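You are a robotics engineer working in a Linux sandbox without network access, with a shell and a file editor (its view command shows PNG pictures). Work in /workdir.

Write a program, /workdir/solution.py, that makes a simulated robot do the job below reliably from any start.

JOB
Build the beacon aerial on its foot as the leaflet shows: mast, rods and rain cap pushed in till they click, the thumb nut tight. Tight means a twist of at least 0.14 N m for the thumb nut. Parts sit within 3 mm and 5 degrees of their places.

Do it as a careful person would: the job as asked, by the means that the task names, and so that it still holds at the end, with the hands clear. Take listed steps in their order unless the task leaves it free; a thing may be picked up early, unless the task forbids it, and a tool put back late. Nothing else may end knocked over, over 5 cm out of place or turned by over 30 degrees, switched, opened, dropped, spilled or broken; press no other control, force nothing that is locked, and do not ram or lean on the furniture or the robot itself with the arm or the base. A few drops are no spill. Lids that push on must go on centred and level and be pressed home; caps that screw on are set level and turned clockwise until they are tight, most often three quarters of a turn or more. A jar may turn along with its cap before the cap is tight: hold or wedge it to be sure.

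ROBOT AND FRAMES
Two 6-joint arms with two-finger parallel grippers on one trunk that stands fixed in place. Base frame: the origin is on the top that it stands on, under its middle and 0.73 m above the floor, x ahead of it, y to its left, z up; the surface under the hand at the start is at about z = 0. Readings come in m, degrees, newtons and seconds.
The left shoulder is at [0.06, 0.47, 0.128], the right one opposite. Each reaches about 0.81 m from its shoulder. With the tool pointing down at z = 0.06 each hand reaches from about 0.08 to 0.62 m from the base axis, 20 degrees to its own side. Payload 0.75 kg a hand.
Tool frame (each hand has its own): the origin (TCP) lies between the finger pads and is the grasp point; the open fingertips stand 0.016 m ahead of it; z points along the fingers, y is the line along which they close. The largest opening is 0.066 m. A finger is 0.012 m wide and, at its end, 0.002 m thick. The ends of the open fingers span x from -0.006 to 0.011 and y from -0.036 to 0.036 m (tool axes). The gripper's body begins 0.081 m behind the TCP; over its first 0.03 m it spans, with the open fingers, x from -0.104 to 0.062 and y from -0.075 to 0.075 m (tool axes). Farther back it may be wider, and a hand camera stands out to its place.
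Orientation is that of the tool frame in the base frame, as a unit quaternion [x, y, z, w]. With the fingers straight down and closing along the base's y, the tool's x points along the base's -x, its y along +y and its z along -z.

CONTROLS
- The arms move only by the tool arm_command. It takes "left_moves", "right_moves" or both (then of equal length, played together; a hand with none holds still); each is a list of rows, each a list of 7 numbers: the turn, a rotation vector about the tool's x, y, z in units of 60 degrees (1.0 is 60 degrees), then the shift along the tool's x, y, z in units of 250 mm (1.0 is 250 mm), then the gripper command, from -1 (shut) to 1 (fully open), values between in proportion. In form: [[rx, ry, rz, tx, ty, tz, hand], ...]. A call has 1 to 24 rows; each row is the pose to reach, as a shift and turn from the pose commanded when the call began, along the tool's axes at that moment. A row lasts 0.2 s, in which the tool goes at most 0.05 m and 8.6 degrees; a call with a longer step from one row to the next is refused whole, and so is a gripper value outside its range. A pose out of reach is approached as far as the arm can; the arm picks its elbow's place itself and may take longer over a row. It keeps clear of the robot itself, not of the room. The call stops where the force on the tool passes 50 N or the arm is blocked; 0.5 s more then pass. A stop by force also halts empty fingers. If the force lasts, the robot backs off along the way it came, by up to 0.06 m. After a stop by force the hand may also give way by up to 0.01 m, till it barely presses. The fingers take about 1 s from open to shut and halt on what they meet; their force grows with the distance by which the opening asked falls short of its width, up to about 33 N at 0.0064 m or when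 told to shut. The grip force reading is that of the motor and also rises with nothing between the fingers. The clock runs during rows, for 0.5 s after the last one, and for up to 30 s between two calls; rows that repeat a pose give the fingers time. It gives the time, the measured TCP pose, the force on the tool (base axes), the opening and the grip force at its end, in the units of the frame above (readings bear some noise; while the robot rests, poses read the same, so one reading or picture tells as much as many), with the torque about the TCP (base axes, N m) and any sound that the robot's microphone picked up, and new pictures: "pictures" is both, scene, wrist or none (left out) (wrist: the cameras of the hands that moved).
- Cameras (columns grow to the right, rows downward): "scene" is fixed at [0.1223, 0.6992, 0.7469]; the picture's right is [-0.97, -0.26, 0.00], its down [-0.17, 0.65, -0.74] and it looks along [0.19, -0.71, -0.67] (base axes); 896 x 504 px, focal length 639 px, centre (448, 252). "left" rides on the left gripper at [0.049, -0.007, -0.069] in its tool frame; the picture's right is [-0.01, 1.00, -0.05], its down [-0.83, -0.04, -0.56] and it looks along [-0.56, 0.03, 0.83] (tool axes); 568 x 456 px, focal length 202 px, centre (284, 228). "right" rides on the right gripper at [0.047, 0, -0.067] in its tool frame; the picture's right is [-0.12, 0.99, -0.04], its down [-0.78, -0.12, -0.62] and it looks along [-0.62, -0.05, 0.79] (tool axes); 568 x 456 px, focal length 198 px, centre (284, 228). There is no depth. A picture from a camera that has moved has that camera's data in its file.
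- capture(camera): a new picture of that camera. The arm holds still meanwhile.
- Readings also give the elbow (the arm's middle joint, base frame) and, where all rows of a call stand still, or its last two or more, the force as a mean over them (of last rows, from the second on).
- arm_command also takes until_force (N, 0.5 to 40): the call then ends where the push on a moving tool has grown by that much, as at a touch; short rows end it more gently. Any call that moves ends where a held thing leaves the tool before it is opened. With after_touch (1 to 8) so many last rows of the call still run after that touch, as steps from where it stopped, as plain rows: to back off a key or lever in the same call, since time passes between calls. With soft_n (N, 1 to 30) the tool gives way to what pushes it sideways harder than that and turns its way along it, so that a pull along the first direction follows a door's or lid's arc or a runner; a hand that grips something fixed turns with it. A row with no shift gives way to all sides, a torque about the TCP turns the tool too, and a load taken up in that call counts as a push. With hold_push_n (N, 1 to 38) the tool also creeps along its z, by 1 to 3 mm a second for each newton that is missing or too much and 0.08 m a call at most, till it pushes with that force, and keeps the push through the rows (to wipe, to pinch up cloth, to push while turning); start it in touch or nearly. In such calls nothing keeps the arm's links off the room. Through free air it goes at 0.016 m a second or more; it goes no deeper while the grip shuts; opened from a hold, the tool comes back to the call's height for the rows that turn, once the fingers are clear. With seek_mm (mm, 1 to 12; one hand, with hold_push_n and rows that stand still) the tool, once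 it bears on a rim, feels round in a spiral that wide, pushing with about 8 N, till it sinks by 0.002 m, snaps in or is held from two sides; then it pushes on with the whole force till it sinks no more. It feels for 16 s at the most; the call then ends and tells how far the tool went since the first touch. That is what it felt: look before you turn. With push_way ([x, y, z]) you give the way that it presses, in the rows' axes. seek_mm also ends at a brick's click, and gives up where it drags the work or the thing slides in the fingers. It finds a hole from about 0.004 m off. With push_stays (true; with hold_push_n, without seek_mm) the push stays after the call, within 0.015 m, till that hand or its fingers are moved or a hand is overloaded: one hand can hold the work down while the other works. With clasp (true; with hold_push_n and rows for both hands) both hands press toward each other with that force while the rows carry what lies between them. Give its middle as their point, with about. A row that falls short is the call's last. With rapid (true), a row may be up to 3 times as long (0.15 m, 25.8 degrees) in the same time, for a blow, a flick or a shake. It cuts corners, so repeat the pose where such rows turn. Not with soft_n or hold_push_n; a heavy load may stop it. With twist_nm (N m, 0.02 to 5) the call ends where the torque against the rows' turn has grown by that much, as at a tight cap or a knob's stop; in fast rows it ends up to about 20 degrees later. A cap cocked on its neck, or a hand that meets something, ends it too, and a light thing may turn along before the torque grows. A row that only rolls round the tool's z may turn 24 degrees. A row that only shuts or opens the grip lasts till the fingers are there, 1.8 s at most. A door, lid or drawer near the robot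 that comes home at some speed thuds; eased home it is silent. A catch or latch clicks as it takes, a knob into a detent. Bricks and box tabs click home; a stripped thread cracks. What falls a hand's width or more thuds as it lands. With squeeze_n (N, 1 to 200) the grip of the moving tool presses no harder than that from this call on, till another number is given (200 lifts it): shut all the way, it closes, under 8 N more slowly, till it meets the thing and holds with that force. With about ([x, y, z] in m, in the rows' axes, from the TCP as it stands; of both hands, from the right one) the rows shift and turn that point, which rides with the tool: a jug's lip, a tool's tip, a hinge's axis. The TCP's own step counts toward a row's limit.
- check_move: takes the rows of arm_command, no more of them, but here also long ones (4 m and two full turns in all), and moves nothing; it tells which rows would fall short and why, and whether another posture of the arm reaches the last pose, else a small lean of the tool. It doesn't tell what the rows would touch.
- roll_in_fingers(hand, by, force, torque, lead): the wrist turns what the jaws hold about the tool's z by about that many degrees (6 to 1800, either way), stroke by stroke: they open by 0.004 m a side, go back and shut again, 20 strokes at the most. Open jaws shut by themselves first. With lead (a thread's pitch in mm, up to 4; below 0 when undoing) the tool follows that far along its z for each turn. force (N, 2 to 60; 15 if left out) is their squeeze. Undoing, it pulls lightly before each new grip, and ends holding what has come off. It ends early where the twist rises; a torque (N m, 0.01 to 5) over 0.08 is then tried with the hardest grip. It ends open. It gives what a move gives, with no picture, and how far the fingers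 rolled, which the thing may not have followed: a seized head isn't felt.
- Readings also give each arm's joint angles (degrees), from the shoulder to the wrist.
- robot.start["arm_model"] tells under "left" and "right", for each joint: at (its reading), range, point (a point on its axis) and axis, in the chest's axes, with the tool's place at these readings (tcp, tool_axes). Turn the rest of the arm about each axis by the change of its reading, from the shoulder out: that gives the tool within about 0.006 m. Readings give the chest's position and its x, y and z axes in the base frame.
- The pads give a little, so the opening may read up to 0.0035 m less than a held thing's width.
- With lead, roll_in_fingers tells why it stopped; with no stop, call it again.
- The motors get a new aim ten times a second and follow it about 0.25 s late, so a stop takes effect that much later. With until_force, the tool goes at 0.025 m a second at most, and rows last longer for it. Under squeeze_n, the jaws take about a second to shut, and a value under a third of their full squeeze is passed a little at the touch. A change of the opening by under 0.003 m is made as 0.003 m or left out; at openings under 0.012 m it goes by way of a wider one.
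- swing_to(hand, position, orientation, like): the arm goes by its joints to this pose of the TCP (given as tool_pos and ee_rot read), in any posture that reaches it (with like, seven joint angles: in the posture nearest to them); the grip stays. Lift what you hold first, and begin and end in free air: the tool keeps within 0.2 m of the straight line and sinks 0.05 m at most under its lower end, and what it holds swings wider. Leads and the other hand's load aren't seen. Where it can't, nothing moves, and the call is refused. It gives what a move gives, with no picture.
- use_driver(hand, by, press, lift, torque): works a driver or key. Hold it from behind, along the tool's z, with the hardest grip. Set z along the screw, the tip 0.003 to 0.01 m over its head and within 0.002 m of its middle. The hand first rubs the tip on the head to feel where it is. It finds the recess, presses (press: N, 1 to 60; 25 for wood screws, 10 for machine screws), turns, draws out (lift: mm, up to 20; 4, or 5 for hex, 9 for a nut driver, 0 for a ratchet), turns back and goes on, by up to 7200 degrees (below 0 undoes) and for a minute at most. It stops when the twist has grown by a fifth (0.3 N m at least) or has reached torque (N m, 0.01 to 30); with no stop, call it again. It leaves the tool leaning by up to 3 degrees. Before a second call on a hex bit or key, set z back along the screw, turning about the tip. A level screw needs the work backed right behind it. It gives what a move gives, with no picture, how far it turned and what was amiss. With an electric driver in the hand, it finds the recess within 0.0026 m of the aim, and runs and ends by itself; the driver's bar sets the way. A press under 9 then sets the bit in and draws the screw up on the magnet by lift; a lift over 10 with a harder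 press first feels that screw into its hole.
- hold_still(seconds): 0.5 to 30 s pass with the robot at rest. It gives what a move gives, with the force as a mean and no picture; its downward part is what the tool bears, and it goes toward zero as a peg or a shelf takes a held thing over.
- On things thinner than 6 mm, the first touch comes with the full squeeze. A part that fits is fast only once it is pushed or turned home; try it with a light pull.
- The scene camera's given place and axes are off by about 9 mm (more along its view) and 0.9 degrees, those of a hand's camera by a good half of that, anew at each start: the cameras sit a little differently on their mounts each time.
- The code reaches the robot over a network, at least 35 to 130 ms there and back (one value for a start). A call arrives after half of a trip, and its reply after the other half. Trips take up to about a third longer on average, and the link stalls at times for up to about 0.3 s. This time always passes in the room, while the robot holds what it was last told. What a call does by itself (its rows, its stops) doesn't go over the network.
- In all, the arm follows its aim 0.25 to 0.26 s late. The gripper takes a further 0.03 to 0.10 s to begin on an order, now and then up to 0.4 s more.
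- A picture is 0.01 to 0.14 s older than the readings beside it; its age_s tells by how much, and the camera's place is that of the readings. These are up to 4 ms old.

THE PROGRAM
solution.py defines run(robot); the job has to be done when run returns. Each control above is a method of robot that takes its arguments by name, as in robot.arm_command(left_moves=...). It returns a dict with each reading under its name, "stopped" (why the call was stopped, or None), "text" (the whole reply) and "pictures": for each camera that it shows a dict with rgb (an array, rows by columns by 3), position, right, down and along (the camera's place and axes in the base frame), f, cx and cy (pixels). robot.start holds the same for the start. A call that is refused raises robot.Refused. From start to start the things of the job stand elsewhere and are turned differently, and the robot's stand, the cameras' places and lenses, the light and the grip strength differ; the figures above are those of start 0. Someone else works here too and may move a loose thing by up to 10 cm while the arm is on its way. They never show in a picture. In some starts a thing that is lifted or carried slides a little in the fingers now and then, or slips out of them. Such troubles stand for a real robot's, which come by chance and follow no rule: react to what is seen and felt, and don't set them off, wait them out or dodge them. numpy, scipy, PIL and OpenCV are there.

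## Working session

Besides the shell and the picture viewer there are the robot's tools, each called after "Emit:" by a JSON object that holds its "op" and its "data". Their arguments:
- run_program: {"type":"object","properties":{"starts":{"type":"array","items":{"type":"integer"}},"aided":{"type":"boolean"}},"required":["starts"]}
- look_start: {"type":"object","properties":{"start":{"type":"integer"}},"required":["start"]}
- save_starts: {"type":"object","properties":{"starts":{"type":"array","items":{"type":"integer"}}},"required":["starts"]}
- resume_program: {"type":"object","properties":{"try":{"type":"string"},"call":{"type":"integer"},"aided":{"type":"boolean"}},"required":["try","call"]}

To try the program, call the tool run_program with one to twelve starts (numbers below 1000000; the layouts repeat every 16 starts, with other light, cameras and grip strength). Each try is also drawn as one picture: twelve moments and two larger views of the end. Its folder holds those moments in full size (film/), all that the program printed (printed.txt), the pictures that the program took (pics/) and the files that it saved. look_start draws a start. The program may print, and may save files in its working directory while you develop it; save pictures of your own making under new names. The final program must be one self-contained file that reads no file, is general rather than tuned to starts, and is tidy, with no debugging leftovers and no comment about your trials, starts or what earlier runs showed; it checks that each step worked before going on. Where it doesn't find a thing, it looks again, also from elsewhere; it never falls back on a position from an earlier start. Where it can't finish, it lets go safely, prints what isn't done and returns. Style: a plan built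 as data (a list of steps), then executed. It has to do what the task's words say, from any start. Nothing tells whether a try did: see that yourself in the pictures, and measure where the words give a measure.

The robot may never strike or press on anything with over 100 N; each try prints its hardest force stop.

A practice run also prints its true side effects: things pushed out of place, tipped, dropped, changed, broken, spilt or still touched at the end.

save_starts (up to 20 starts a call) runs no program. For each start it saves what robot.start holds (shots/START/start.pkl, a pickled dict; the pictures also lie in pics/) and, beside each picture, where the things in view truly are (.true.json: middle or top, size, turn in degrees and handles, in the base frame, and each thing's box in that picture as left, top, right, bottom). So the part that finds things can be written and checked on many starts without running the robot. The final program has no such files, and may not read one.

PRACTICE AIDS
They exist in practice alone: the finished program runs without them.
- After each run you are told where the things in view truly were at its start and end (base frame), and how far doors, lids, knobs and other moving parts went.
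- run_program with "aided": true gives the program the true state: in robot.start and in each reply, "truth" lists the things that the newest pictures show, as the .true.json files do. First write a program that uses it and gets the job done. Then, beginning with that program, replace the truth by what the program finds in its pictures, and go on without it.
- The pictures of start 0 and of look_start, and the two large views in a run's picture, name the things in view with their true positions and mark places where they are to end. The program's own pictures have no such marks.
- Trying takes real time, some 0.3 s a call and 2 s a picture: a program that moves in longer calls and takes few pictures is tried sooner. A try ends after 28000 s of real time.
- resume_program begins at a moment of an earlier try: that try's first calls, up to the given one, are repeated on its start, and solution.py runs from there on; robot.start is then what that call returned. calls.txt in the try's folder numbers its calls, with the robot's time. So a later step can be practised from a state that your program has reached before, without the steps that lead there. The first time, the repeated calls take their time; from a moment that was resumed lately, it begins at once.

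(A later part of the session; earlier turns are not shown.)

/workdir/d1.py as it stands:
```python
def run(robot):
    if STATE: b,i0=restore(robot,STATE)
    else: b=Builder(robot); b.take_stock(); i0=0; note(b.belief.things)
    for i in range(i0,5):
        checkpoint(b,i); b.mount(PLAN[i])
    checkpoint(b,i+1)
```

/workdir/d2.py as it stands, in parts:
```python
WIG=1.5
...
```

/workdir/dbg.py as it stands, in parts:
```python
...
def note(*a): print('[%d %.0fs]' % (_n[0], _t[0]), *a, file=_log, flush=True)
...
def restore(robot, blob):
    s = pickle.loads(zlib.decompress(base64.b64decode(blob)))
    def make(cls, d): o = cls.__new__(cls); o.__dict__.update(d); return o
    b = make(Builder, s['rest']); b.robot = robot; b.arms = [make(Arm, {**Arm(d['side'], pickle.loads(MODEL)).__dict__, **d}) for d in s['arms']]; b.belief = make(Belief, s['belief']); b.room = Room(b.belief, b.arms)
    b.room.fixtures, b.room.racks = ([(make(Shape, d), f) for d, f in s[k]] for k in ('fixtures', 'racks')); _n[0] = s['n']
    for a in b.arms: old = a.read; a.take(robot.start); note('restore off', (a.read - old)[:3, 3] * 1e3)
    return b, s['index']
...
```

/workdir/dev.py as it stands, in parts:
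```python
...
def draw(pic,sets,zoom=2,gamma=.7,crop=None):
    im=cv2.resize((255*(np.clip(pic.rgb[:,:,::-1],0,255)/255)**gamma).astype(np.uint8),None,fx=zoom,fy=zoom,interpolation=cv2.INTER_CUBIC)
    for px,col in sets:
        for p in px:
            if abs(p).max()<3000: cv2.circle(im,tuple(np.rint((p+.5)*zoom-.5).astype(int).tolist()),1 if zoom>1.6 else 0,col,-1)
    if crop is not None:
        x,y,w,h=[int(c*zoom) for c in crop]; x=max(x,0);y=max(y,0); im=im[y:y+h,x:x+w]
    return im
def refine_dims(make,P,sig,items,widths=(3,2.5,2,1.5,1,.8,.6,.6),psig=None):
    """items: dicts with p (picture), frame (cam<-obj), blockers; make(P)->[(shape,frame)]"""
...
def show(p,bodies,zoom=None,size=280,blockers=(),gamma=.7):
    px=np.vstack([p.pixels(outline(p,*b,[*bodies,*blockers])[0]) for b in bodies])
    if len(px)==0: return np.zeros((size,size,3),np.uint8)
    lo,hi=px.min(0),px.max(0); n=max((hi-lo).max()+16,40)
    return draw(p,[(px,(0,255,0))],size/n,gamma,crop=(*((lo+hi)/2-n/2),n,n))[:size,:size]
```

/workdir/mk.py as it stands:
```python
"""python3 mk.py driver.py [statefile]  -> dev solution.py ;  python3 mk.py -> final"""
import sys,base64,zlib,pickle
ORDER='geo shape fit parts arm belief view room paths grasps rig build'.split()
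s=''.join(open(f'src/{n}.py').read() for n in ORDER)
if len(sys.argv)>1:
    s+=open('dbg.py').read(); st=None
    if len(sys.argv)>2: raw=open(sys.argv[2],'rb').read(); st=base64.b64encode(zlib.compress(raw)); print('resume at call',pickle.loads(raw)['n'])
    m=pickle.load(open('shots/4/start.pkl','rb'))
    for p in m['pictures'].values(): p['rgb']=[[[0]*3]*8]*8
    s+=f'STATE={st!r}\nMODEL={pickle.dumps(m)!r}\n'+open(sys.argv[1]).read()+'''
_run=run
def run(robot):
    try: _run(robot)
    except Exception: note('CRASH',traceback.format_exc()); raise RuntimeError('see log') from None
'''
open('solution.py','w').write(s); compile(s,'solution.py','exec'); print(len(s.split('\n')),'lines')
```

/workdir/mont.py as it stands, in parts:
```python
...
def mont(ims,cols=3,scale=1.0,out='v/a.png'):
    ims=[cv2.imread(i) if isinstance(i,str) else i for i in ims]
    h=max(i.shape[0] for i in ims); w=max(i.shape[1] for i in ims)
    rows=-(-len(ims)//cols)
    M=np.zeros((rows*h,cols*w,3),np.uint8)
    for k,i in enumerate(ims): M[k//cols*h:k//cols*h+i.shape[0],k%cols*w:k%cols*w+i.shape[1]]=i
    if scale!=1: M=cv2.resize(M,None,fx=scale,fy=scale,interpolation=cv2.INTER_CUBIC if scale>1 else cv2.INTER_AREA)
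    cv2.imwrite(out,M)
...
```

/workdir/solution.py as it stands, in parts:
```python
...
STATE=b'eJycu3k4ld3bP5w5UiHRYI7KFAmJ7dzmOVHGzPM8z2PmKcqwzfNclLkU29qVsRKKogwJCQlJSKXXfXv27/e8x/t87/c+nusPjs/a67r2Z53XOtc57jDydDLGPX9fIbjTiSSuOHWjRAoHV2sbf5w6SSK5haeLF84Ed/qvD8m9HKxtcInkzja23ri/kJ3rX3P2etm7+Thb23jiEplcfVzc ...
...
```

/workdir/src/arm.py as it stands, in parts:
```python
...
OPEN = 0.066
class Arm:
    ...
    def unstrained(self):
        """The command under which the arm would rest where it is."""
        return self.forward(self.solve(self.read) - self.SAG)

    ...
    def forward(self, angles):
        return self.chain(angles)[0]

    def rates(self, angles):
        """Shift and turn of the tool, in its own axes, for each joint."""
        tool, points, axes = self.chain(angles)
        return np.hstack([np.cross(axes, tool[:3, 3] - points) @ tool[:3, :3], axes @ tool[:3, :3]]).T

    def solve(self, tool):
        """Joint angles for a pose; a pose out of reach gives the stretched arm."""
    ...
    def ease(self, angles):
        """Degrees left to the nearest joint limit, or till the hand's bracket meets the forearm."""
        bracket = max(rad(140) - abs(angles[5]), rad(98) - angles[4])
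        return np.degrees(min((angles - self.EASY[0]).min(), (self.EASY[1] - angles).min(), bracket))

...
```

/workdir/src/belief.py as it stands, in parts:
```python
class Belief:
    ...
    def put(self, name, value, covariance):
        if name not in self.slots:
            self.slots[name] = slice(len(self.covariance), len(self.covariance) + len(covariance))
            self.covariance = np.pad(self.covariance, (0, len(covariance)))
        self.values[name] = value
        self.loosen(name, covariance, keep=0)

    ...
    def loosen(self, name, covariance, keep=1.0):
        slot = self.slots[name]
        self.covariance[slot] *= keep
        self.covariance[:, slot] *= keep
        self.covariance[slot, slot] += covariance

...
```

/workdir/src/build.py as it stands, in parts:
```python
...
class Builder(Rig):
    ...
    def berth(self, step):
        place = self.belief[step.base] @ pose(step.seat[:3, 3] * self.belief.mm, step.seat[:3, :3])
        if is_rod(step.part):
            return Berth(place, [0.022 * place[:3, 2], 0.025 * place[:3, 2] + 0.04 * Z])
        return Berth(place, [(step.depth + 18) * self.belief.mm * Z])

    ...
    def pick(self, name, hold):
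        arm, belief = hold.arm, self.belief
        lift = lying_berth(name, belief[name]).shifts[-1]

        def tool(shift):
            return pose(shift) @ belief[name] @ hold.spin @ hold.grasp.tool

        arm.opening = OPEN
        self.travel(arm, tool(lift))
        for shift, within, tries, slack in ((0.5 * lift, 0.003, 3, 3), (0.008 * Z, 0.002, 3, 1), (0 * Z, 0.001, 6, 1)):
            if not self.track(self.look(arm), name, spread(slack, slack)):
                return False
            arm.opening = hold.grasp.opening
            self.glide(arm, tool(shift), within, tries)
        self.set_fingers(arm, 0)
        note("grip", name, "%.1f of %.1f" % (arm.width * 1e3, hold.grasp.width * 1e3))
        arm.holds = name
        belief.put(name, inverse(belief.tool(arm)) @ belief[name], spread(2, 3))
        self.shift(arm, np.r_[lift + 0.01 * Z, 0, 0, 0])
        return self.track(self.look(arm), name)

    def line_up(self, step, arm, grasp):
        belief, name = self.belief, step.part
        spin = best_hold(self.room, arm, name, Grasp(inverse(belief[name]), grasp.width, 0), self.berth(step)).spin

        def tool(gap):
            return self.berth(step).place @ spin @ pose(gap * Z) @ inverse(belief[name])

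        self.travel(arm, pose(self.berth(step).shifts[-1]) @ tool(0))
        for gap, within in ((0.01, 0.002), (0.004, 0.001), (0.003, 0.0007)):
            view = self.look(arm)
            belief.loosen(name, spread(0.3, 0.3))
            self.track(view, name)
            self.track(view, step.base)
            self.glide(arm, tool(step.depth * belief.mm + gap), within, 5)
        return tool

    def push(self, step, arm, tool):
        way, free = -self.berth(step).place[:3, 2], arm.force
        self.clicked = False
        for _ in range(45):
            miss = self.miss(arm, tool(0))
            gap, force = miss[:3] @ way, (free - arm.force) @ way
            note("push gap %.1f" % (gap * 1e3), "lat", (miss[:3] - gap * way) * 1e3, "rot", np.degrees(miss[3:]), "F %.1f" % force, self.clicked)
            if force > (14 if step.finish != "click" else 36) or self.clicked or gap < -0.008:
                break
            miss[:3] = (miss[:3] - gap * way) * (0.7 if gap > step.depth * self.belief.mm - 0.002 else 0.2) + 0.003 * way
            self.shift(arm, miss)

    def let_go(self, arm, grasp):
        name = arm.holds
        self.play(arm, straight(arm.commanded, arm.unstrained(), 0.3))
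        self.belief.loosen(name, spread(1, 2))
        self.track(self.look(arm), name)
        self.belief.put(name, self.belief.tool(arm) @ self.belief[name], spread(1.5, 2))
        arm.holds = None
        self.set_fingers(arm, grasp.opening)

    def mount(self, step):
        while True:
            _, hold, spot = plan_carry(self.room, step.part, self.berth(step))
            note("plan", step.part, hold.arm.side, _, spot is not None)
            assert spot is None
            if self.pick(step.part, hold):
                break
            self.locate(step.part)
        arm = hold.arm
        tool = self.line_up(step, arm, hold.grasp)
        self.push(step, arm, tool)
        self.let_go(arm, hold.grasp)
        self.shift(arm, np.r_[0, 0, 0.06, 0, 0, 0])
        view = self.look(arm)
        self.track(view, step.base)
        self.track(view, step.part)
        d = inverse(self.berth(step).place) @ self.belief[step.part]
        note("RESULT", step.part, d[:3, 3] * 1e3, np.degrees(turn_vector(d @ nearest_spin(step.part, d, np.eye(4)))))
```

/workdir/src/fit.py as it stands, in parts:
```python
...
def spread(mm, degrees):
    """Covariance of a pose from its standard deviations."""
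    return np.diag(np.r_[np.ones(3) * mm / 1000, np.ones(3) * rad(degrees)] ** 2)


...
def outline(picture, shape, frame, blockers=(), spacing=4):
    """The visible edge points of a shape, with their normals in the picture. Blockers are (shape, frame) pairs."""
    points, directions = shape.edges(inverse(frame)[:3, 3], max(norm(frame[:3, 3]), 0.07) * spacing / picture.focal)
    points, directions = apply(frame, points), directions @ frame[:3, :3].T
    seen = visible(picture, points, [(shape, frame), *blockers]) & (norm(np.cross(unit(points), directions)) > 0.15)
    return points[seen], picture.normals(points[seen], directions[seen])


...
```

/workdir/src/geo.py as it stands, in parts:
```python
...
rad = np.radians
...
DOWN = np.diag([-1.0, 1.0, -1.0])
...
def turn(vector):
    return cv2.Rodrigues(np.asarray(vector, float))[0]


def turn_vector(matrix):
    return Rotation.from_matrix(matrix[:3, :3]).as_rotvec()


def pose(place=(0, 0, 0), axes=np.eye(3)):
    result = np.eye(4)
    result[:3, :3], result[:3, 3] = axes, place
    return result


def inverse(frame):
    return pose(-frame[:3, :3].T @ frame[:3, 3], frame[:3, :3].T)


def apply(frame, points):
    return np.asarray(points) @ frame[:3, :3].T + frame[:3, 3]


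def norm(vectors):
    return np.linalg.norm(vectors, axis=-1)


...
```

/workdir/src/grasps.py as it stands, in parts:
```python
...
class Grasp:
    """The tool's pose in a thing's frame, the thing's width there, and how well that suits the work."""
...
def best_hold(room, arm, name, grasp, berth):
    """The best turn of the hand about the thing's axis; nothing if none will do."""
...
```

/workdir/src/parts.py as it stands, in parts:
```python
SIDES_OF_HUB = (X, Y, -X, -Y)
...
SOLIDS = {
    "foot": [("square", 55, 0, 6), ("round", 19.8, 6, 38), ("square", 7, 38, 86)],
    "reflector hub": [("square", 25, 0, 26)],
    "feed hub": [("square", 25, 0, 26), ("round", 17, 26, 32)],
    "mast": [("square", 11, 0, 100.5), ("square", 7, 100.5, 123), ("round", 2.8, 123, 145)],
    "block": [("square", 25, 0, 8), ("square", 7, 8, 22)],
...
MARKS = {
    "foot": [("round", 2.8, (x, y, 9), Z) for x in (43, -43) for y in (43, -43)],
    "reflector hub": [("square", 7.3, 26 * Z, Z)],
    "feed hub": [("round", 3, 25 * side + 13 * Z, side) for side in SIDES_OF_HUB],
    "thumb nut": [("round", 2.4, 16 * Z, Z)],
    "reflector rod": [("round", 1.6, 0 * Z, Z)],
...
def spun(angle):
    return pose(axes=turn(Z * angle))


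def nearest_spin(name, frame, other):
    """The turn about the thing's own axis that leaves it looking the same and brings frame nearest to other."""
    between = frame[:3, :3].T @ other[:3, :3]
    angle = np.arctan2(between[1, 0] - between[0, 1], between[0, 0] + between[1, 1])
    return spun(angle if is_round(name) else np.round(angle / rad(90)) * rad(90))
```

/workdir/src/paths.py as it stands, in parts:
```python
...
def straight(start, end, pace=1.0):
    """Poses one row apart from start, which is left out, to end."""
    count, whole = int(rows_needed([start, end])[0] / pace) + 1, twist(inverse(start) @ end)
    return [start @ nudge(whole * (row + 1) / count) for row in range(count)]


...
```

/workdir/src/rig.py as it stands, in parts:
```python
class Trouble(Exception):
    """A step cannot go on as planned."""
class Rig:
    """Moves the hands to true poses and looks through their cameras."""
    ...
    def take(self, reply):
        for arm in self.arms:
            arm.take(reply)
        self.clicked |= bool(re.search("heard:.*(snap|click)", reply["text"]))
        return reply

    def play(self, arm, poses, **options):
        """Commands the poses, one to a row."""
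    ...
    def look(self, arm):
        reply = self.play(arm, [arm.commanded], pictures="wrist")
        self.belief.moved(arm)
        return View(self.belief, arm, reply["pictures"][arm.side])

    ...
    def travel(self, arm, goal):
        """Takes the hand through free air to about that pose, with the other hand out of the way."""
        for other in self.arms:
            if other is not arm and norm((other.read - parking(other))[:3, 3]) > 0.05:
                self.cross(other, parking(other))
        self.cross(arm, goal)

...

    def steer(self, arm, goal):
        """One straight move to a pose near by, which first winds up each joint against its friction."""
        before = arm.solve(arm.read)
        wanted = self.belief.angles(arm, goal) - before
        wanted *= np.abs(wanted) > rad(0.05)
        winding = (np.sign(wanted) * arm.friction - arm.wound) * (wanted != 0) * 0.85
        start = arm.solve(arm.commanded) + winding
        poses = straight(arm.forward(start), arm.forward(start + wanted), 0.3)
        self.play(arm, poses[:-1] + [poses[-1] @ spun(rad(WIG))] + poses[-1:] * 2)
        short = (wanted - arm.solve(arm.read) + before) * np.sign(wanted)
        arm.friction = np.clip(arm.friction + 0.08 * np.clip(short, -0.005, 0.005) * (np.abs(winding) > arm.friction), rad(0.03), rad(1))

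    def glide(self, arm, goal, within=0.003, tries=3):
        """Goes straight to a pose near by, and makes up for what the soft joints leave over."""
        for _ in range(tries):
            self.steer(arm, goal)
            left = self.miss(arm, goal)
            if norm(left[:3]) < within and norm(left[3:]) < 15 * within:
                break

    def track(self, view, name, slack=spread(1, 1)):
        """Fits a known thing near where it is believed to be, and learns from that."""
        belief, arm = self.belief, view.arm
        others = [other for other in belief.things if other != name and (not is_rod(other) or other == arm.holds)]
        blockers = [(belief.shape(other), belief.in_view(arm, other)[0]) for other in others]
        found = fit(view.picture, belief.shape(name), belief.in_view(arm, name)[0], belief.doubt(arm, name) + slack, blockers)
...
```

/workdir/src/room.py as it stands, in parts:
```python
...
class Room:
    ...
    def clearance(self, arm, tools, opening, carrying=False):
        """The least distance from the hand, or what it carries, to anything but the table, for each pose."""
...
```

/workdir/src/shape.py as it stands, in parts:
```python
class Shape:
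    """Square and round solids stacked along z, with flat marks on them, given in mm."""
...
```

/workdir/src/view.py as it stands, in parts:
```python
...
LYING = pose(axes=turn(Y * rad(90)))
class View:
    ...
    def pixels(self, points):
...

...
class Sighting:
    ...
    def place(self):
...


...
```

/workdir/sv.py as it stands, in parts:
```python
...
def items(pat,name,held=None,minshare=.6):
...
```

```bash
cd /workdir && cut -c1-230 runs/015_start4/log.txt | tail -n +14
```

```text
[119 170s]   track reflector rod 1 ok 0.82/133 [ 0.  -0.1 -0. ] [-0.1 -0.  -0. ] s 0.961
[119 170s]   track reflector hub ok 0.90/114 [0. 0. 0.] [ 0.1  0.1 -0.1] s 0.960
[119 170s] OFFSET 0 0 wig 0.0 [1.1 5.7 2.5 0.4 0.4 1.3]
[129 181s] 22.4(-0.6 0.3)2 18.1(1.1 1.7)5 18.0(0.3 -0.2)7 14.8(-0.3 -0.1)6 13.8(0.4 0.4)6 12.3(-0.5 -0.1)6 10.6(-0.3 -0.6)6 10.4(0.2 -0.4)8 6.9(-0.2 -0.5)6 5.6(-0.2 0.0)5
[131 184s]   track reflector rod 1 ok 0.83/134 [ 0.6 -0.1 -0. ] [-0.1 -1.  -0. ] s 0.960
[131 184s]   track reflector hub ok 0.89/115 [-0.4  0.2  0. ] [ 0.  -0.1 -0.3] s 0.961
[131 184s] OFFSET 0 1 wig 1.5 [1.1 5.9 2.9 0.6 0.6 0.9]
[141 195s] 21.7(-0.4 0.2)-0 19.4(0.6 -0.0)5 16.2(-0.1 -0.7)6 15.3(-0.3 -0.4)5 13.4(1.4 1.0)6 12.0(0.5 -0.1)5 11.1(-0.5 -0.6)6 10.6(-0.1 -0.4)9 5.9(-0.2 -0.7)6 5.6(0.6 0.1)3
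[144 198s]   track reflector rod 1 ok 0.81/125 [1.8 0.  0. ] [ 0.1 -2.2 -0. ] s 0.961
[144 198s]   track reflector hub ok 0.90/122 [ 0.3 -0.1  0.2] [-0.1 -0.1 -0.1] s 0.960
[144 198s] OFFSET 0 -1 wig 0.0 [1.  6.  3.2 0.9 0.4 0.7]
[154 210s] 20.4(0.9 0.7)-4 18.7(-1.2 0.9)-1 18.4(-0.7 -0.1)3 15.2(1.2 -0.1)1 13.3(0.5 -1.1)2 10.9(-0.2 0.6)2 10.5(-0.6 -0.1)2 9.1(0.1 -0.3)2 9.1(0.1 -0.3)2 5.0(0.3 0.6)2
[157 213s]   track reflector rod 1 ok 0.84/130 [ 0.6 -0.   0.1] [-0.  -0.1 -0. ] s 0.960
[157 213s]   track reflector hub ok 0.90/122 [0.2 0.  0. ] [-0.1 -0.1 -0.8] s 0.960
[157 213s] OFFSET 1 0 wig 1.5 [1.3 6.3 2.9 0.4 0.3 0.9]
[167 225s] 21.0(-0.7 0.2)-1 18.7(0.5 -1.2)2 17.3(1.1 -0.5)-0 16.1(0.3 0.5)3 12.4(1.4 0.2)2 12.0(-0.7 0.4)1 11.2(1.3 0.0)1 9.9(0.1 -1.1)3 8.0(-0.4 -0.9)3 6.7(-0.4 -0.3)3
[170 228s]   track reflector rod 1 ok 0.82/127 [0.6 0.1 0. ] [ 0.2 -1.2 -0. ] s 0.960
[170 228s]   track reflector hub ok 0.90/121 [-0.1 -0.  -0.1] [-0.   0.1  0.7] s 0.960
[170 228s] OFFSET -1 0 wig 0.0 [1.5 6.4 2.8 0.5 0.4 0.5]
[180 240s] 21.8(0.3 -0.7)1 19.5(-0.3 -0.5)4 16.0(0.1 0.5)3 14.6(0.3 -0.0)4 14.5(0.3 0.1)4 11.1(-1.0 0.4)4 11.1(-0.5 -0.0)6 11.0(-0.5 -0.3)9 5.2(1.7 -0.7)4 5.2(1.4 -0.7)4
[183 243s]   track reflector rod 1 ok 0.82/126 [ 0.6 -0.1  0. ] [-0.1 -0.2  0. ] s 0.960
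[183 243s]   track reflector hub ok 0.88/118 [-0.5  0.1  0. ] [ 0.1 -0.2  0.5] s 0.960
[183 243s] OFFSET 0 2 wig 1.5 [1.8 6.4 3.2 1.  1.  0.4]
[191 253s] 22.2(0.3 0.1)7 18.6(0.4 -0.6)6 18.0(-0.1 -0.8)6 14.5(0.2 0.6)7 12.2(-1.2 -0.1)7 11.1(-1.0 0.8)3 10.9(1.3 -0.8)8 10.8(1.0 -1.1)12
[194 256s]   track reflector rod 1 ok 0.84/129 [ 0.2 -0.   0. ] [-0.1  0.2  0. ] s 0.960
[194 256s]   track reflector hub ok 0.93/115 [ 0.1 -0.3  0.2] [-0.1  0.1 -0.3] s 0.960
[194 256s] OFFSET 0 -2 wig 0.0 [1.6 6.5 3.5 1.  0.8 0.3]
[204 267s] 20.2(-0.1 0.0)6 19.3(-0.5 0.2)5 16.6(0.5 0.6)5 15.9(0.6 -0.4)5 13.1(-0.7 -0.4)4 12.0(0.2 -0.2)5 10.0(-0.3 -0.2)7 8.5(0.2 0.2)6 7.2(-0.3 -0.1)5 6.9(-0.3 -0.2)5
[206 270s]   track reflector rod 1 ok 0.86/131 [-0.2 -0.  -0. ] [-0.1  0.1  0. ] s 0.960
[206 270s]   track reflector hub ok 0.89/124 [-0.1  0.4  0. ] [-0.1 -0.1  1.7] s 0.960
[206 270s] OFFSET 2 0 wig 1.5 [1.4 6.4 3.3 1.1 0.8 0.7]
[216 281s] 20.5(0.8 0.5)5 19.2(-1.4 -0.4)6 16.8(1.0 0.3)5 15.2(-0.1 0.0)5 13.9(-1.2 -0.4)7 11.5(-0.0 0.3)6 11.6(-0.2 -0.3)6 9.8(-0.3 -1.1)9 9.4(-0.4 -1.6)11 3.9(-0.8 0.2)7
[219 284s]   track reflector rod 1 ok 0.84/128 [0.2 0.  0.1] [ 0.1 -1.1 -0. ] s 0.960
[219 284s]   track reflector hub ok 0.97/122 [-0.  -0.3  0.1] [ 0.1  0.1 -1.6] s 0.960
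[219 284s] OFFSET -2 0 wig 0.0 [1.5 6.4 3.5 0.5 0.4 0.4]
[227 294s] 22.7(-0.7 0.0)1 18.5(0.2 -0.5)7 16.7(-0.4 0.6)8 14.3(0.2 1.1)7 13.7(0.8 -0.4)7 11.6(0.0 -0.2)7 11.2(0.3 -1.4)7 11.0(0.3 -1.2)13
[230 297s]   track reflector rod 1 ok 0.88/137 [-0.  0. -0.] [-0.1 -0.6 -0. ] s 0.960
[230 297s]   track reflector hub ok 0.88/119 [-0.1 -0.1 -0. ] [-0.1 -0.1  0. ] s 0.960
[230 297s] OFFSET 0 0 wig 1.5 [1.8 6.2 3.6 1.3 0.5 1. ]
[240 308s] 22.7(-0.3 -1.1)0 17.9(0.7 0.4)1 17.8(-0.9 -0.6)2 14.2(0.1 0.9)3 13.7(0.3 -0.5)2 12.0(-0.9 0.1)2 10.4(-0.0 -0.2)3 9.8(0.2 -0.4)3 6.6(0.3 0.0)3 5.4(1.1 -0.2)2
[242 311s]   track reflector rod 1 ok 0.88/136 [-0.1 -0.   0. ] [-0.  -0.2 -0. ] s 0.960
[242 311s]   track reflector hub ok 0.90/120 [ 0.1  0.3 -0. ] [-0.1  0.1 -0.1] s 0.960
[242 311s] OFFSET 0 0.5 wig 0.0 [1.6 6.1 3.6 0.8 0.7 0.3]
[252 322s] 20.3(-0.7 1.2)6 19.4(-0.9 -0.4)6 17.0(-1.1 -0.3)7 15.4(1.0 0.1)7 13.4(-0.0 0.0)6 11.3(0.0 0.6)7 11.4(0.1 -0.2)8 8.3(-0.3 -0.9)7 7.2(-0.2 -0.9)3 6.5(0.4 -0.4)6
[254 324s]   track reflector rod 1 ok 0.88/134 [-0.1  0.   0. ] [-0. -0. -0.] s 0.960
[254 324s]   track reflector hub ok 0.89/117 [ 0.2 -0.1  0.1] [ 0.1  0.  -0.3] s 0.960
[254 324s] OFFSET 0 -0.5 wig 1.5 [1.7 6.3 3.6 0.6 0.7 0.4]
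[264 336s] 21.6(1.0 0.5)7 17.6(0.1 0.2)5 17.1(-0.1 0.4)5 14.8(-0.6 -0.2)4 13.5(0.6 -0.1)4 12.9(-0.1 0.2)6 9.9(0.1 -0.0)6 9.4(0.2 -0.4)6 7.8(0.4 -0.4)6 6.0(0.2 0.1)7
```

```bash
cd /workdir
python3 - <<'E'
s=open('src/rig.py').read()
s=s.replace("self.play(arm, poses[:-1] + [poses[-1] @ spun(rad(WIG))] + poses[-1:] * 2)","self.play(arm, poses + poses[-1:] * 2)")
s=s.replace('''    def steer(self, arm, goal):''','''    def steer(self, arm, goal):''')
open('src/rig.py','w').write(s)
s=open('src/build.py').read()
a=s.index('    def line_up'); b=s.index('    def let_go')
s=s[:a]+'''    def line_up(self, step, arm, grasp):
        belief, name = self.belief, step.part
        spin = best_hold(self.room, arm, name, Grasp(inverse(belief[name]), grasp.width, 0), self.berth(step)).spin

        def tool(gap):
            return self.berth(step).place @ spin @ pose(gap * Z) @ inverse(belief[name])

        self.travel(arm, pose(self.berth(step).shifts[-1]) @ tool(0))
        for gap in (0.016, 0.01, 0.008):
            view = self.look(arm)
            belief.loosen(name, spread(0.3, 0.3))
            self.track(view, name)
            self.track(view, step.base)
            self.glide(arm, tool(step.depth * belief.mm + gap), 0.002)
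        return tool

    def push(self, step, arm, tool):
        way, depth = -self.berth(step).place[:3, 2], step.depth * self.belief.mm
        self.clicked, lags = False, []
        for _ in range(12):
            miss = self.miss(arm, tool(0))[:3]
            gap = miss @ way
            note("inch gap %.1f" % (gap * 1e3), "lat", (miss - gap * way) * 1e3, "F %.1f" % (-arm.force @ way))
            if gap < depth + 0.0012:
                break
            self.steer(arm, pose(-0.35 * (miss - gap * way)) @ tool(max(gap - 0.002, depth)))
            lags.append(arm.solve(arm.commanded) - arm.solve(arm.read))
        lag, force, free = np.mean(lags[-2:], 0), 0, arm.force
        for _ in range(45):
            stride = 0.002 if gap > depth - 0.004 else 0.004
            angles = self.belief.angles(arm, tool(gap - stride))
            strain = arm.rates(angles)[:3].T @ (way @ arm.read[:3, :3]) * force / arm.STIFFNESS
            goal = arm.forward(angles + lag + strain)
            if norm((goal - arm.read)[:3, 3]) > 0.055:
                for n in (25, 35):
                    r = self.take(self.robot.arm_command(**{arm.side + "_moves": [[0, 0, 0, 0, 0, 0, -1]] * 12}, hold_push_n=n, push_way=(way @ arm.read[:3, :3]).tolist()))
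                    note("HOLD", n, self.miss(arm, tool(0))[:3] * 1e3, arm.force, (free - arm.force) @ way)
                    r = self.take(self.robot.arm_command(**{arm.side + "_moves": [[0, 0, 0, 0, 0, 0, -1]] * 2}))
                    note("AFTER", n, self.miss(arm, tool(0))[:3] * 1e3, arm.force, (free - arm.force) @ way)
                raise Trouble("test")
            self.play(arm, straight(arm.commanded, goal, 0.3) + [goal])
            miss = self.miss(arm, tool(0))
            gone, gap = gap - miss[:3] @ way, miss[:3] @ way
            note("push gap %.1f" % (gap * 1e3), "lat", (miss[:3] - gap * way) * 1e3, "rot", np.degrees(miss[3:]), "F %.1f of %.0f" % ((free - arm.force) @ way, force), free - arm.force)
            force = force + 3 if gone < 0.3 * stride else max(force - 1, 0)
            if (self.clicked and step.part[-1] != "2") or gap < -0.005 or force > (30 if step.finish == "click" and gap < depth - 0.003 else 10):
                break
        goal = arm.forward(arm.solve(arm.read) + lag - arm.wound)
        self.play(arm, straight(arm.commanded, goal, 0.3) + [goal])

'''+s[b:]
s=s.replace("        self.play(arm, straight(arm.commanded, arm.unstrained(), 0.3))\n","")
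s=s.replace('''        self.track(self.look(arm), name)
        self.belief.put(name, self.belief.tool''','''        view = self.look(arm)
        self.track(view, name)
        self.belief.loosen(step.base, spread(0.2, [0.3, 0.3, 2]) * (step.base != "foot"))
        self.track(view, step.base)
        d = inverse(self.berth(step).place) @ self.belief.tool(arm) @ self.belief[step.part]
        note("SEATED", step.part, d[:3, 3] * 1e3, np.degrees(turn_vector(d @ nearest_spin(step.part, d, np.eye(4)))))
        self.belief.put(name, self.belief.tool''').replace("def let_go(self, arm, grasp)","def let_go(self, step, arm, grasp)").replace("self.let_go(arm, hold.grasp)","self.let_go(step, arm, hold.grasp)")
open('src/build.py','w').write(s)
E
python3 mk.py d1.py runs/010_start4/state1.pkl
```

```text
resume at call 91
1308 lines
```

Emit:
{"op": "resume_program", "data": {"try": "010_start4", "call": 91}}

```text
start 4: the program ran to its end; ended at 321 s after 145 calls; force stops 0; side effects: none; picture: runs/016_start4/film.png
truly, at the start (base frame, m): reflector hub middle [0.179, 0.117, 0.006], turned 131.0 degrees; feed hub middle [0.426, -0.083, 0.009], turned -119.0 degrees; aerial mast middle [0.332, -0.073, 0.072], turned -75.0 degrees; reflector rod middle [0.374, 0.352, 0.017], turned -128.0 degrees; reflector rod middle [0.35, 0.321, 0.017], turned -128.0 degrees; reflector rod middle [0.326, 0.291, 0.017], turned -128.0 degrees; reflector rod middle [0.302, 0.261, 0.017], turned -128.0 degrees; dipole rod middle [0.196, -0.165, 0.017], turned -77.0 degrees; dipole rod middle [0.204, -0.203, 0.017], turned -77.0 degrees; dipole rod middle [0.213, -0.241, 0.017], turned -77.0 degrees; dipole rod middle [0.221, -0.279, 0.017], turned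 -77.0 degrees; thumb nut middle [0.382, 0.084, 0.002], turned -124.0 degrees; rain cap middle [0.236, -0.088, 0.009], turned 66.0 degrees; reflector rod rack middle [0.347, 0.299, 0.006], turned -128.0 degrees; mast block middle [0.332, -0.073, 0.004], turned -84.0 degrees; dipole rod rack middle [0.229, -0.217, 0.006], turned -77.0 degrees
truly, at the end (base frame, m): reflector hub middle [0.29, 0.106, 0.045], turned 128.0 degrees; feed hub middle [0.426, -0.083, 0.009], turned -119.0 degrees; aerial mast middle [0.332, -0.073, 0.072], turned -75.0 degrees; reflector rod middle [0.376, 0.173, 0.004], turned -52.0 degrees; reflector rod middle [0.205, 0.037, 0.004], turned 128.0 degrees; reflector rod middle [0.358, 0.02, 0.004], turned -142.0 degrees; reflector rod middle [0.229, 0.183, 0.045], turned 38.0 degrees; dipole rod middle [0.196, -0.165, 0.017], turned -77.0 degrees; dipole rod middle [0.204, -0.203, 0.017], turned -77.0 degrees; dipole rod middle [0.213, -0.241, 0.017], turned -77.0 degrees; dipole rod middle [0.221, -0.279, 0.017], turned -77.0 degrees; thumb nut middle [0.382, 0.084, 0.002], turned -124.0 degrees; rain cap middle [0.236, -0.088, 0.009], turned 66.0 degrees; reflector rod rack middle [0.346, 0.299, 0.006], turned -128.0 degrees; mast block middle [0.332, -0.073, 0.004], turned -84.0 degrees; leaflet middle [0.668, 0.123, 0.126], turned -108.0 degrees
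```

```bash
cd /workdir && cut -c1-200 runs/016_start4/log.txt | grep -v "track.* ok"
```

```text
[91 0s] restore off [0.  0.1 0. ]
[91 0s] restore off [-0.1 -0.2 -0.1]
[91 0s] CHECKPOINT 1
[91 0s] plan reflector rod 1 left -0.8184440203414309 False
[103 147s] grip reflector rod 1 11.2 of 12.3
[113 163s] inch gap 20.0 lat [-0.1 -0.1  0.1] F 2.9
[114 164s] inch gap 17.9 lat [-0.4 -0.3  0.4] F 2.1
[115 166s] inch gap 16.6 lat [0.2 0.2 1.1] F 3.1
[116 167s] inch gap 14.2 lat [-0.3 -0.3  0.9] F 2.6
[117 168s] inch gap 11.8 lat [-0.1 -0.1 -0.1] F 2.5
[118 169s] push gap 10.7 lat [-0.7 -0.6  0.5] rot [-0.  -0.  -0.5] F 1.0 of 0 [ 1.3 -0.3  0. ]
[119 170s] push gap 9.8 lat [-0.5 -0.4  1.4] rot [-0.1  0.  -0.6] F 2.3 of 0 [ 1.  -2.2  0.6]
[120 171s] push gap 9.6 lat [-0.5 -0.4  1.3] rot [-0.5 -0.1 -0.4] F 3.5 of 0 [ 3.2 -1.9  1.1]
[121 172s] push gap 6.1 lat [-0.  -0.  -0.3] rot [-0.3  0.1 -0.4] F 3.3 of 3 [ 1.8 -2.8  1.4]
[122 173s] push gap 1.8 lat [ 0.3  0.2 -0.3] rot [-0.2  0.2 -0.3] F 2.0 of 2 [ 1.4 -1.4  2.5]
[123 174s] push gap 1.3 lat [0.1 0.1 0.8] rot [-0.6 -0.1 -0.4] F 9.1 of 1 [ 5.5 -7.2 -1.6]
[124 175s] push gap 1.1 lat [0.1 0.1 0.8] rot [-0.7 -0.3 -0.5] F 9.0 of 4 [ 5.7 -7.  -0.8]
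[125 176s] push gap 0.9 lat [-0.  -0.   0.7] rot [-0.8 -0.4 -0.4] F 13.2 of 7 [  8.2 -10.4  -0.5]
[126 177s] TEXT ['heard: snap']
[126 177s] push gap 0.0 lat [-0.  -0.   0.9] rot [-0.7 -0.5 -0.5] F 19.0 of 10 [ 11.6 -15.   -0.8]
[128 178s] SEATED reflector rod 1 [ 1.8 -0.6  0.2] [-0.4 -1.   0. ]
[131 182s] RESULT reflector rod 1 [ 2.2 -0.3  0.9] [-0.1 -0.5 -0. ]
[131 182s] CHECKPOINT 2
[131 182s] plan reflector rod 2 left -0.5174638628250374 False
[142 201s] grip reflector rod 2 11.2 of 12.3
[153 216s] inch gap 19.5 lat [ 0.2 -0.3 -0.1] F 1.0
[154 218s] inch gap 17.4 lat [ 0.1 -0.1 -0.6] F 2.0
[155 219s] inch gap 14.4 lat [ 0.4 -0.6  1.3] F 1.0
[156 220s] inch gap 12.5 lat [ 0.1 -0.1  0.4] F 0.2
[157 221s] push gap 11.6 lat [-0.1  0.1 -0.3] rot [-0.2  0.1  0.4] F 3.0 of 0 [0.3 4.5 0.1]
[158 222s] push gap 11.6 lat [-0.4  0.5 -1.2] rot [-0.   0.3  0.4] F 2.2 of 0 [-0.2  3.8 -1.4]
[159 223s] push gap 11.6 lat [-0.5  0.6 -1.2] rot [0.1 0.2 0.2] F 5.3 of 3 [ 3.   4.7 -0.9]
[160 224s] push gap 11.6 lat [-0.5  0.6 -1.2] rot [0.1 0.2 0.2] F 9.3 of 6 [4.8 8.9 0.3]
[161 225s] push gap 11.6 lat [-0.4  0.5 -1.2] rot [0.2 0.1 0.4] F 14.2 of 9 [ 8.1 12.7  0.1]
[163 227s] SEATED reflector rod 2 [-1.   1.1 11.6] [-0.   0.8 -0. ]
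[166 231s]   track reflector rod 2 NO 0.43/47 [-0.4 -2.8 -2. ] [ 0.1 -1.3 -0. ] s 0.960
[166 231s] RESULT reflector rod 2 [-1.1  1.1 11.6] [-0.1  0.7 -0. ]
[166 231s] CHECKPOINT 3
[166 231s] plan reflector rod 3 left -0.5471199715388205 False
[177 247s] grip reflector rod 3 11.2 of 12.3
[190 264s] inch gap 19.6 lat [-0.5 -0.4  0.2] F 0.8
[191 265s] inch gap 18.4 lat [-0.3 -0.2 -1. ] F 7.1
[192 266s] inch gap 15.9 lat [-0.5 -0.4 -0.5] F 8.0
[193 268s] inch gap 14.0 lat [0.1 0.1 0.2] F 8.1
[194 269s] inch gap 12.4 lat [0.  0.  0.3] F 7.9
[195 270s] push gap 11.4 lat [ 0.2  0.1 -0.9] rot [ 0.2  0.1 -0.2] F -0.5 of 0 [1.1 0.2 1.5]
[196 271s] push gap 11.4 lat [ 0.1  0.1 -0.9] rot [ 0.2  0.4 -0.3] F 5.3 of 0 [-3.   4.4  2.8]
[197 272s] push gap 11.3 lat [ 0.2  0.1 -1.1] rot [ 0.5  0.5 -0.2] F 8.2 of 3 [-4.1  7.2  2.3]
[198 273s] push gap 11.3 lat [ 0.2  0.1 -1.2] rot [ 0.5  0.7 -0.2] F 6.1 of 6 [-3.8  4.8  5. ]
[199 274s] push gap 11.3 lat [ 0.2  0.1 -1.2] rot [ 0.5  0.7 -0.2] F 10.6 of 9 [-6.2  8.6  3.6]
[201 275s] SEATED reflector rod 3 [-1.3 -0.  11.6] [-0.2 -0.6  0. ]
[204 279s] RESULT reflector rod 3 [-1.8 -1.9  9.2] [ 0.5 -3.1  0. ]
[204 279s] CHECKPOINT 4
[204 279s] plan reflector rod 4 left -0.45064300454891854 False
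[212 291s] grip reflector rod 4 11.2 of 12.3
[223 306s] inch gap 19.8 lat [ 0.3 -0.4  0.6] F 1.3
[224 307s] inch gap 17.9 lat [ 0.2 -0.2  0.6] F -0.1
[225 309s] inch gap 15.5 lat [-0.3  0.4 -0.5] F 1.7
[226 310s] inch gap 13.9 lat [-0.1  0.1 -0.7] F -0.4
[227 311s] inch gap 11.3 lat [-0.   0.  -0.7] F 0.2
[228 312s] push gap 10.9 lat [-0.2  0.2 -0.7] rot [-0.1  0.2 -0.2] F 0.4 of 0 [-1.8  1.7 -0.5]
[229 313s] push gap 10.9 lat [ 0.2 -0.2 -1. ] rot [-0.1  0.1 -0.2] F 4.2 of 3 [-2.8 -3.2  0.6]
[230 314s] push gap 10.9 lat [-0.2  0.3 -0.9] rot [-0.   0.4  0.2] F 9.0 of 6 [-8.  -4.4 -1.2]
[231 315s] push gap 10.9 lat [-0.2  0.3 -0.9] rot [-0.   0.4  0.2] F 14.9 of 9 [-14.4  -5.8  -1.6]
[233 317s] SEATED reflector rod 4 [-0.7  0.3 12. ] [ 0. -1.  0.]
[236 321s]   track reflector rod 4 NO 0.37/41 [ 0.5 -0.7 -2.8] [ 2.4 -0.2  0. ] s 0.960
[236 321s] RESULT reflector rod 4 [-0.7  0.3 12. ] [ 0.1 -1.  -0. ]
[236 321s] CHECKPOINT 5
```

```bash
cd /workdir && cat > d2.py <<'E'
def run(robot):
    b,i0=restore(robot,STATE); c=apply(b.belief['reflector rod 1'],.02*Z)
    for arm in b.arms:
        for yaw in range(0,360,30):
            for lean in (45,10):
                tool=pose(c)@spun(rad(yaw))@pose((-.025,0,.06),DOWN@turn(-Y*rad(lean)))
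                if arm.ease(arm.solve(tool))>5 and min(b.room.clearance(arm,[tool],OPEN)[0])>.01 and (lean>20 or yaw%90==30):
                    arm.opening=OPEN; b.travel(arm,tool); v=b.look(arm); b.track(v,'foot'); b.track(v,'reflector hub'); b.track(v,'reflector rod 1')
E
python3 mk.py d2.py runs/016_start4/state2.pkl
```

```text
resume at call 131
1310 lines
```

Emit:
{"op": "resume_program", "data": {"try": "016_start4", "call": 131}}

```text
start 4: the program ran to its end; ended at 238 s after 24 calls; force stops 0; side effects: none; picture: runs/017_start4/film.png
truly, at the start (base frame, m): reflector hub middle [0.179, 0.117, 0.006], turned 131.0 degrees; feed hub middle [0.426, -0.083, 0.009], turned -119.0 degrees; aerial mast middle [0.332, -0.073, 0.072], turned -75.0 degrees; reflector rod middle [0.374, 0.352, 0.017], turned -128.0 degrees; reflector rod middle [0.35, 0.321, 0.017], turned -128.0 degrees; reflector rod middle [0.326, 0.291, 0.017], turned -128.0 degrees; reflector rod middle [0.302, 0.261, 0.017], turned -128.0 degrees; dipole rod middle [0.196, -0.165, 0.017], turned -77.0 degrees; dipole rod middle [0.204, -0.203, 0.017], turned -77.0 degrees; dipole rod middle [0.213, -0.241, 0.017], turned -77.0 degrees; dipole rod middle [0.221, -0.279, 0.017], turned -77.0 degrees; thumb nut middle [0.382, 0.084, 0.002], turned -124.0 degrees; rain cap middle [0.236, -0.088, 0.009], turned 66.0 degrees; reflector rod rack middle [0.347, 0.299, 0.006], turned -128.0 degrees; mast block middle [0.332, -0.073, 0.004], turned -84.0 degrees; dipole rod rack middle [0.229, -0.217, 0.006], turned -77.0 degrees
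truly, at the end (base frame, m): reflector hub middle [0.291, 0.106, 0.045], turned 129.0 degrees; feed hub middle [0.426, -0.083, 0.009], turned -119.0 degrees; aerial mast middle [0.332, -0.073, 0.072], turned -75.0 degrees; reflector rod middle [0.374, 0.352, 0.017], turned -128.0 degrees; reflector rod middle [0.35, 0.321, 0.017], turned -128.0 degrees; reflector rod middle [0.326, 0.291, 0.017], turned -128.0 degrees; reflector rod middle [0.229, 0.183, 0.045], turned 39.0 degrees; dipole rod middle [0.196, -0.165, 0.017], turned -77.0 degrees; dipole rod middle [0.204, -0.203, 0.017], turned -77.0 degrees; dipole rod middle [0.213, -0.241, 0.017], turned -77.0 degrees; dipole rod middle [0.221, -0.279, 0.017], turned -77.0 degrees; thumb nut middle [0.382, 0.084, 0.002], turned -124.0 degrees; rain cap middle [0.236, -0.088, 0.009], turned 66.0 degrees; mast block middle [0.332, -0.073, 0.004], turned -84.0 degrees; reflector rod rack middle [0.347, 0.299, 0.006], turned -128.0 degrees; dipole rod rack middle [0.229, -0.217, 0.006], turned -77.0 degrees
```

```bash
cd /workdir && cat > an32.py <<'E'
exec(open('sv.py').read())
s=.96
I=items('runs/017_start4/v*.pkl','reflector hub',None,.6); print(len(I))
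for i in I:
    rod=i['r']['fits']['reflector rod 1']['guess']; d=(inverse(i['frame'])@rod)[:3,2]; i['frame']=i['frame']@spun(np.round(np.arctan2(d[1],d[0])/rad(90))*rad(90))
def mk(P): return [(Shape([('square',25,0,P[0])],[('round',r,(25+P[8])*d+P[7]*Z,d) for d in SIDES_OF_HUB for r in (3.77,2.8)],s),np.eye(4)),
   (Shape([('round',P[2],P[6],P[3]),('round',4,P[3],P[4])],[],s),pose(np.array([25,0,P[1]])*s/1e3)@LYING@pose(axes=turn(rad([P[9],P[5],0]))))]
P=refine_dims(mk,[26,12.5,6.4,27.8,165.5,0,0,12.6,0.1,0],[1,1,.5,1,2,1,1,1,.5,1],I,widths=(2,1.5,1,.8,.6,.6,.5))
mont([show(i['p'],[(sh,i['frame']@at) for sh,at in mk(P)][:2],size=450,blockers=i['blockers']) for i in I[1::4][:6]],3)
E
rm -f v/a.png; python3 an32.py
```

```text
10
[ 26.02  13.39   6.33  28.16 165.9    0.16   0.39  13.11   0.39   0.07] share 0.89 
  sd [0.07 0.08 0.03 0.08 0.73 0.1  0.09 0.13 0.09 0.08]
```

View /workdir/v/a.png

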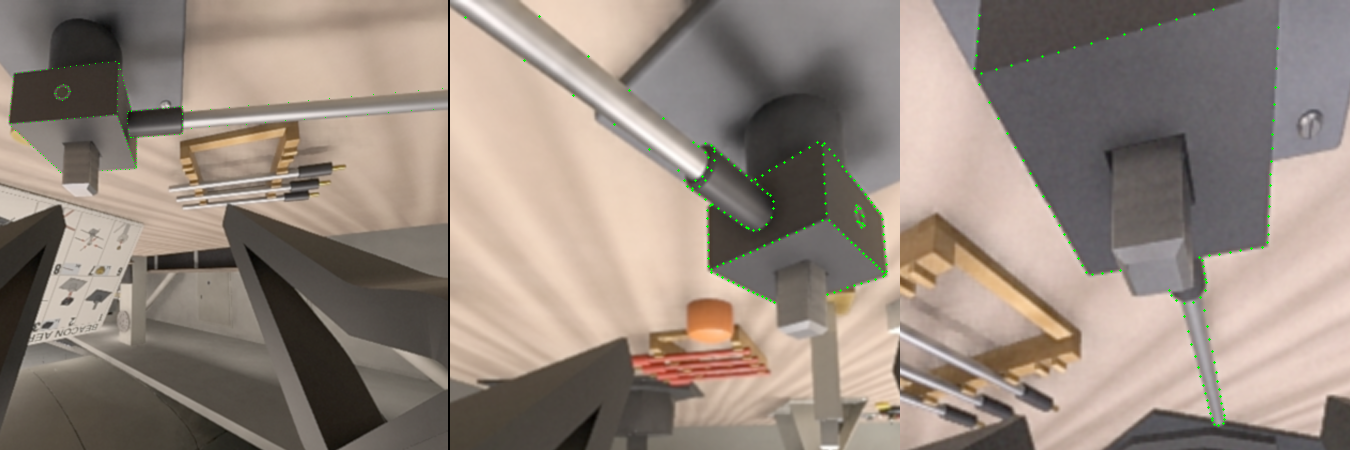

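```bash
cd /workdir && cat > an33.py <<'E'
exec(open('sv.py').read())
ims=[]
for n in('0128','0131'):
    i=items(f'runs/016_start4/v{n}.pkl','reflector hub',None,.5)[0]; p=i['p']; s=i['size']; F=i['r']['fits']; rod=F['reflector rod 1']['frame']
    d=(inverse(i['frame'])@rod); hub=i['frame']@spun(np.round(np.arctan2(d[1,2],d[0,2])/rad(90))*rad(90)); d=inverse(hub)@rod
    print(n,'rod in hub',d[:3,3]*1e3/s,np.degrees(d[:3,2]),'in tool',(i['mount']@rod@pose(.031*s*Z))[:3,3]*1e3,{k:round(v['share'],2) for k,v in F.items()}, np.degrees((i['cam']@hub)[:2,2]))
    R=Shape(SOLIDS['reflector rod'],MARKS['reflector rod'],s); H=Shape(SOLIDS['reflector hub'],[],s); nom=hub@pose(np.array([13.3,0,13])*s/1e3)@LYING
    sets=[(p.pixels(outline(p,R,nom,[(H,hub)],1.5)[0]),(0,0,255)),(p.pixels(outline(p,R,rod,[(H,hub)],1.5)[0]),(0,255,0)),(p.pixels(outline(p,H,hub,[],3)[0]),(255,0,0))]
    ims.append(draw(p,sets,1,crop=(84,20,400,400)))
    for z in(.014,.04,.167):
        c=p.pixels(apply(rod,z*Z)); ims.append(draw(p,sets,8,crop=(c[0]-25,c[1]-25,50,50)))
mont(ims,4)
E
rm -f v/a.png; python3 an33.py
```

```text
0128 rod in hub [13.39 -0.78 10.42] [57.29  0.41  0.99] in tool [ 2.96  0.02 10.29] {'reflector rod 1': np.float64(0.82), 'reflector hub': np.float64(0.94)} [ 0.25 -0.13]
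0131 rod in hub [14.1  -0.6   9.39] [57.29  0.16  0.84] in tool [-8.06 14.52 61.69] {'reflector hub': np.float64(0.81), 'reflector rod 1': np.float64(0.85)} [0.19 0.1 ]
```

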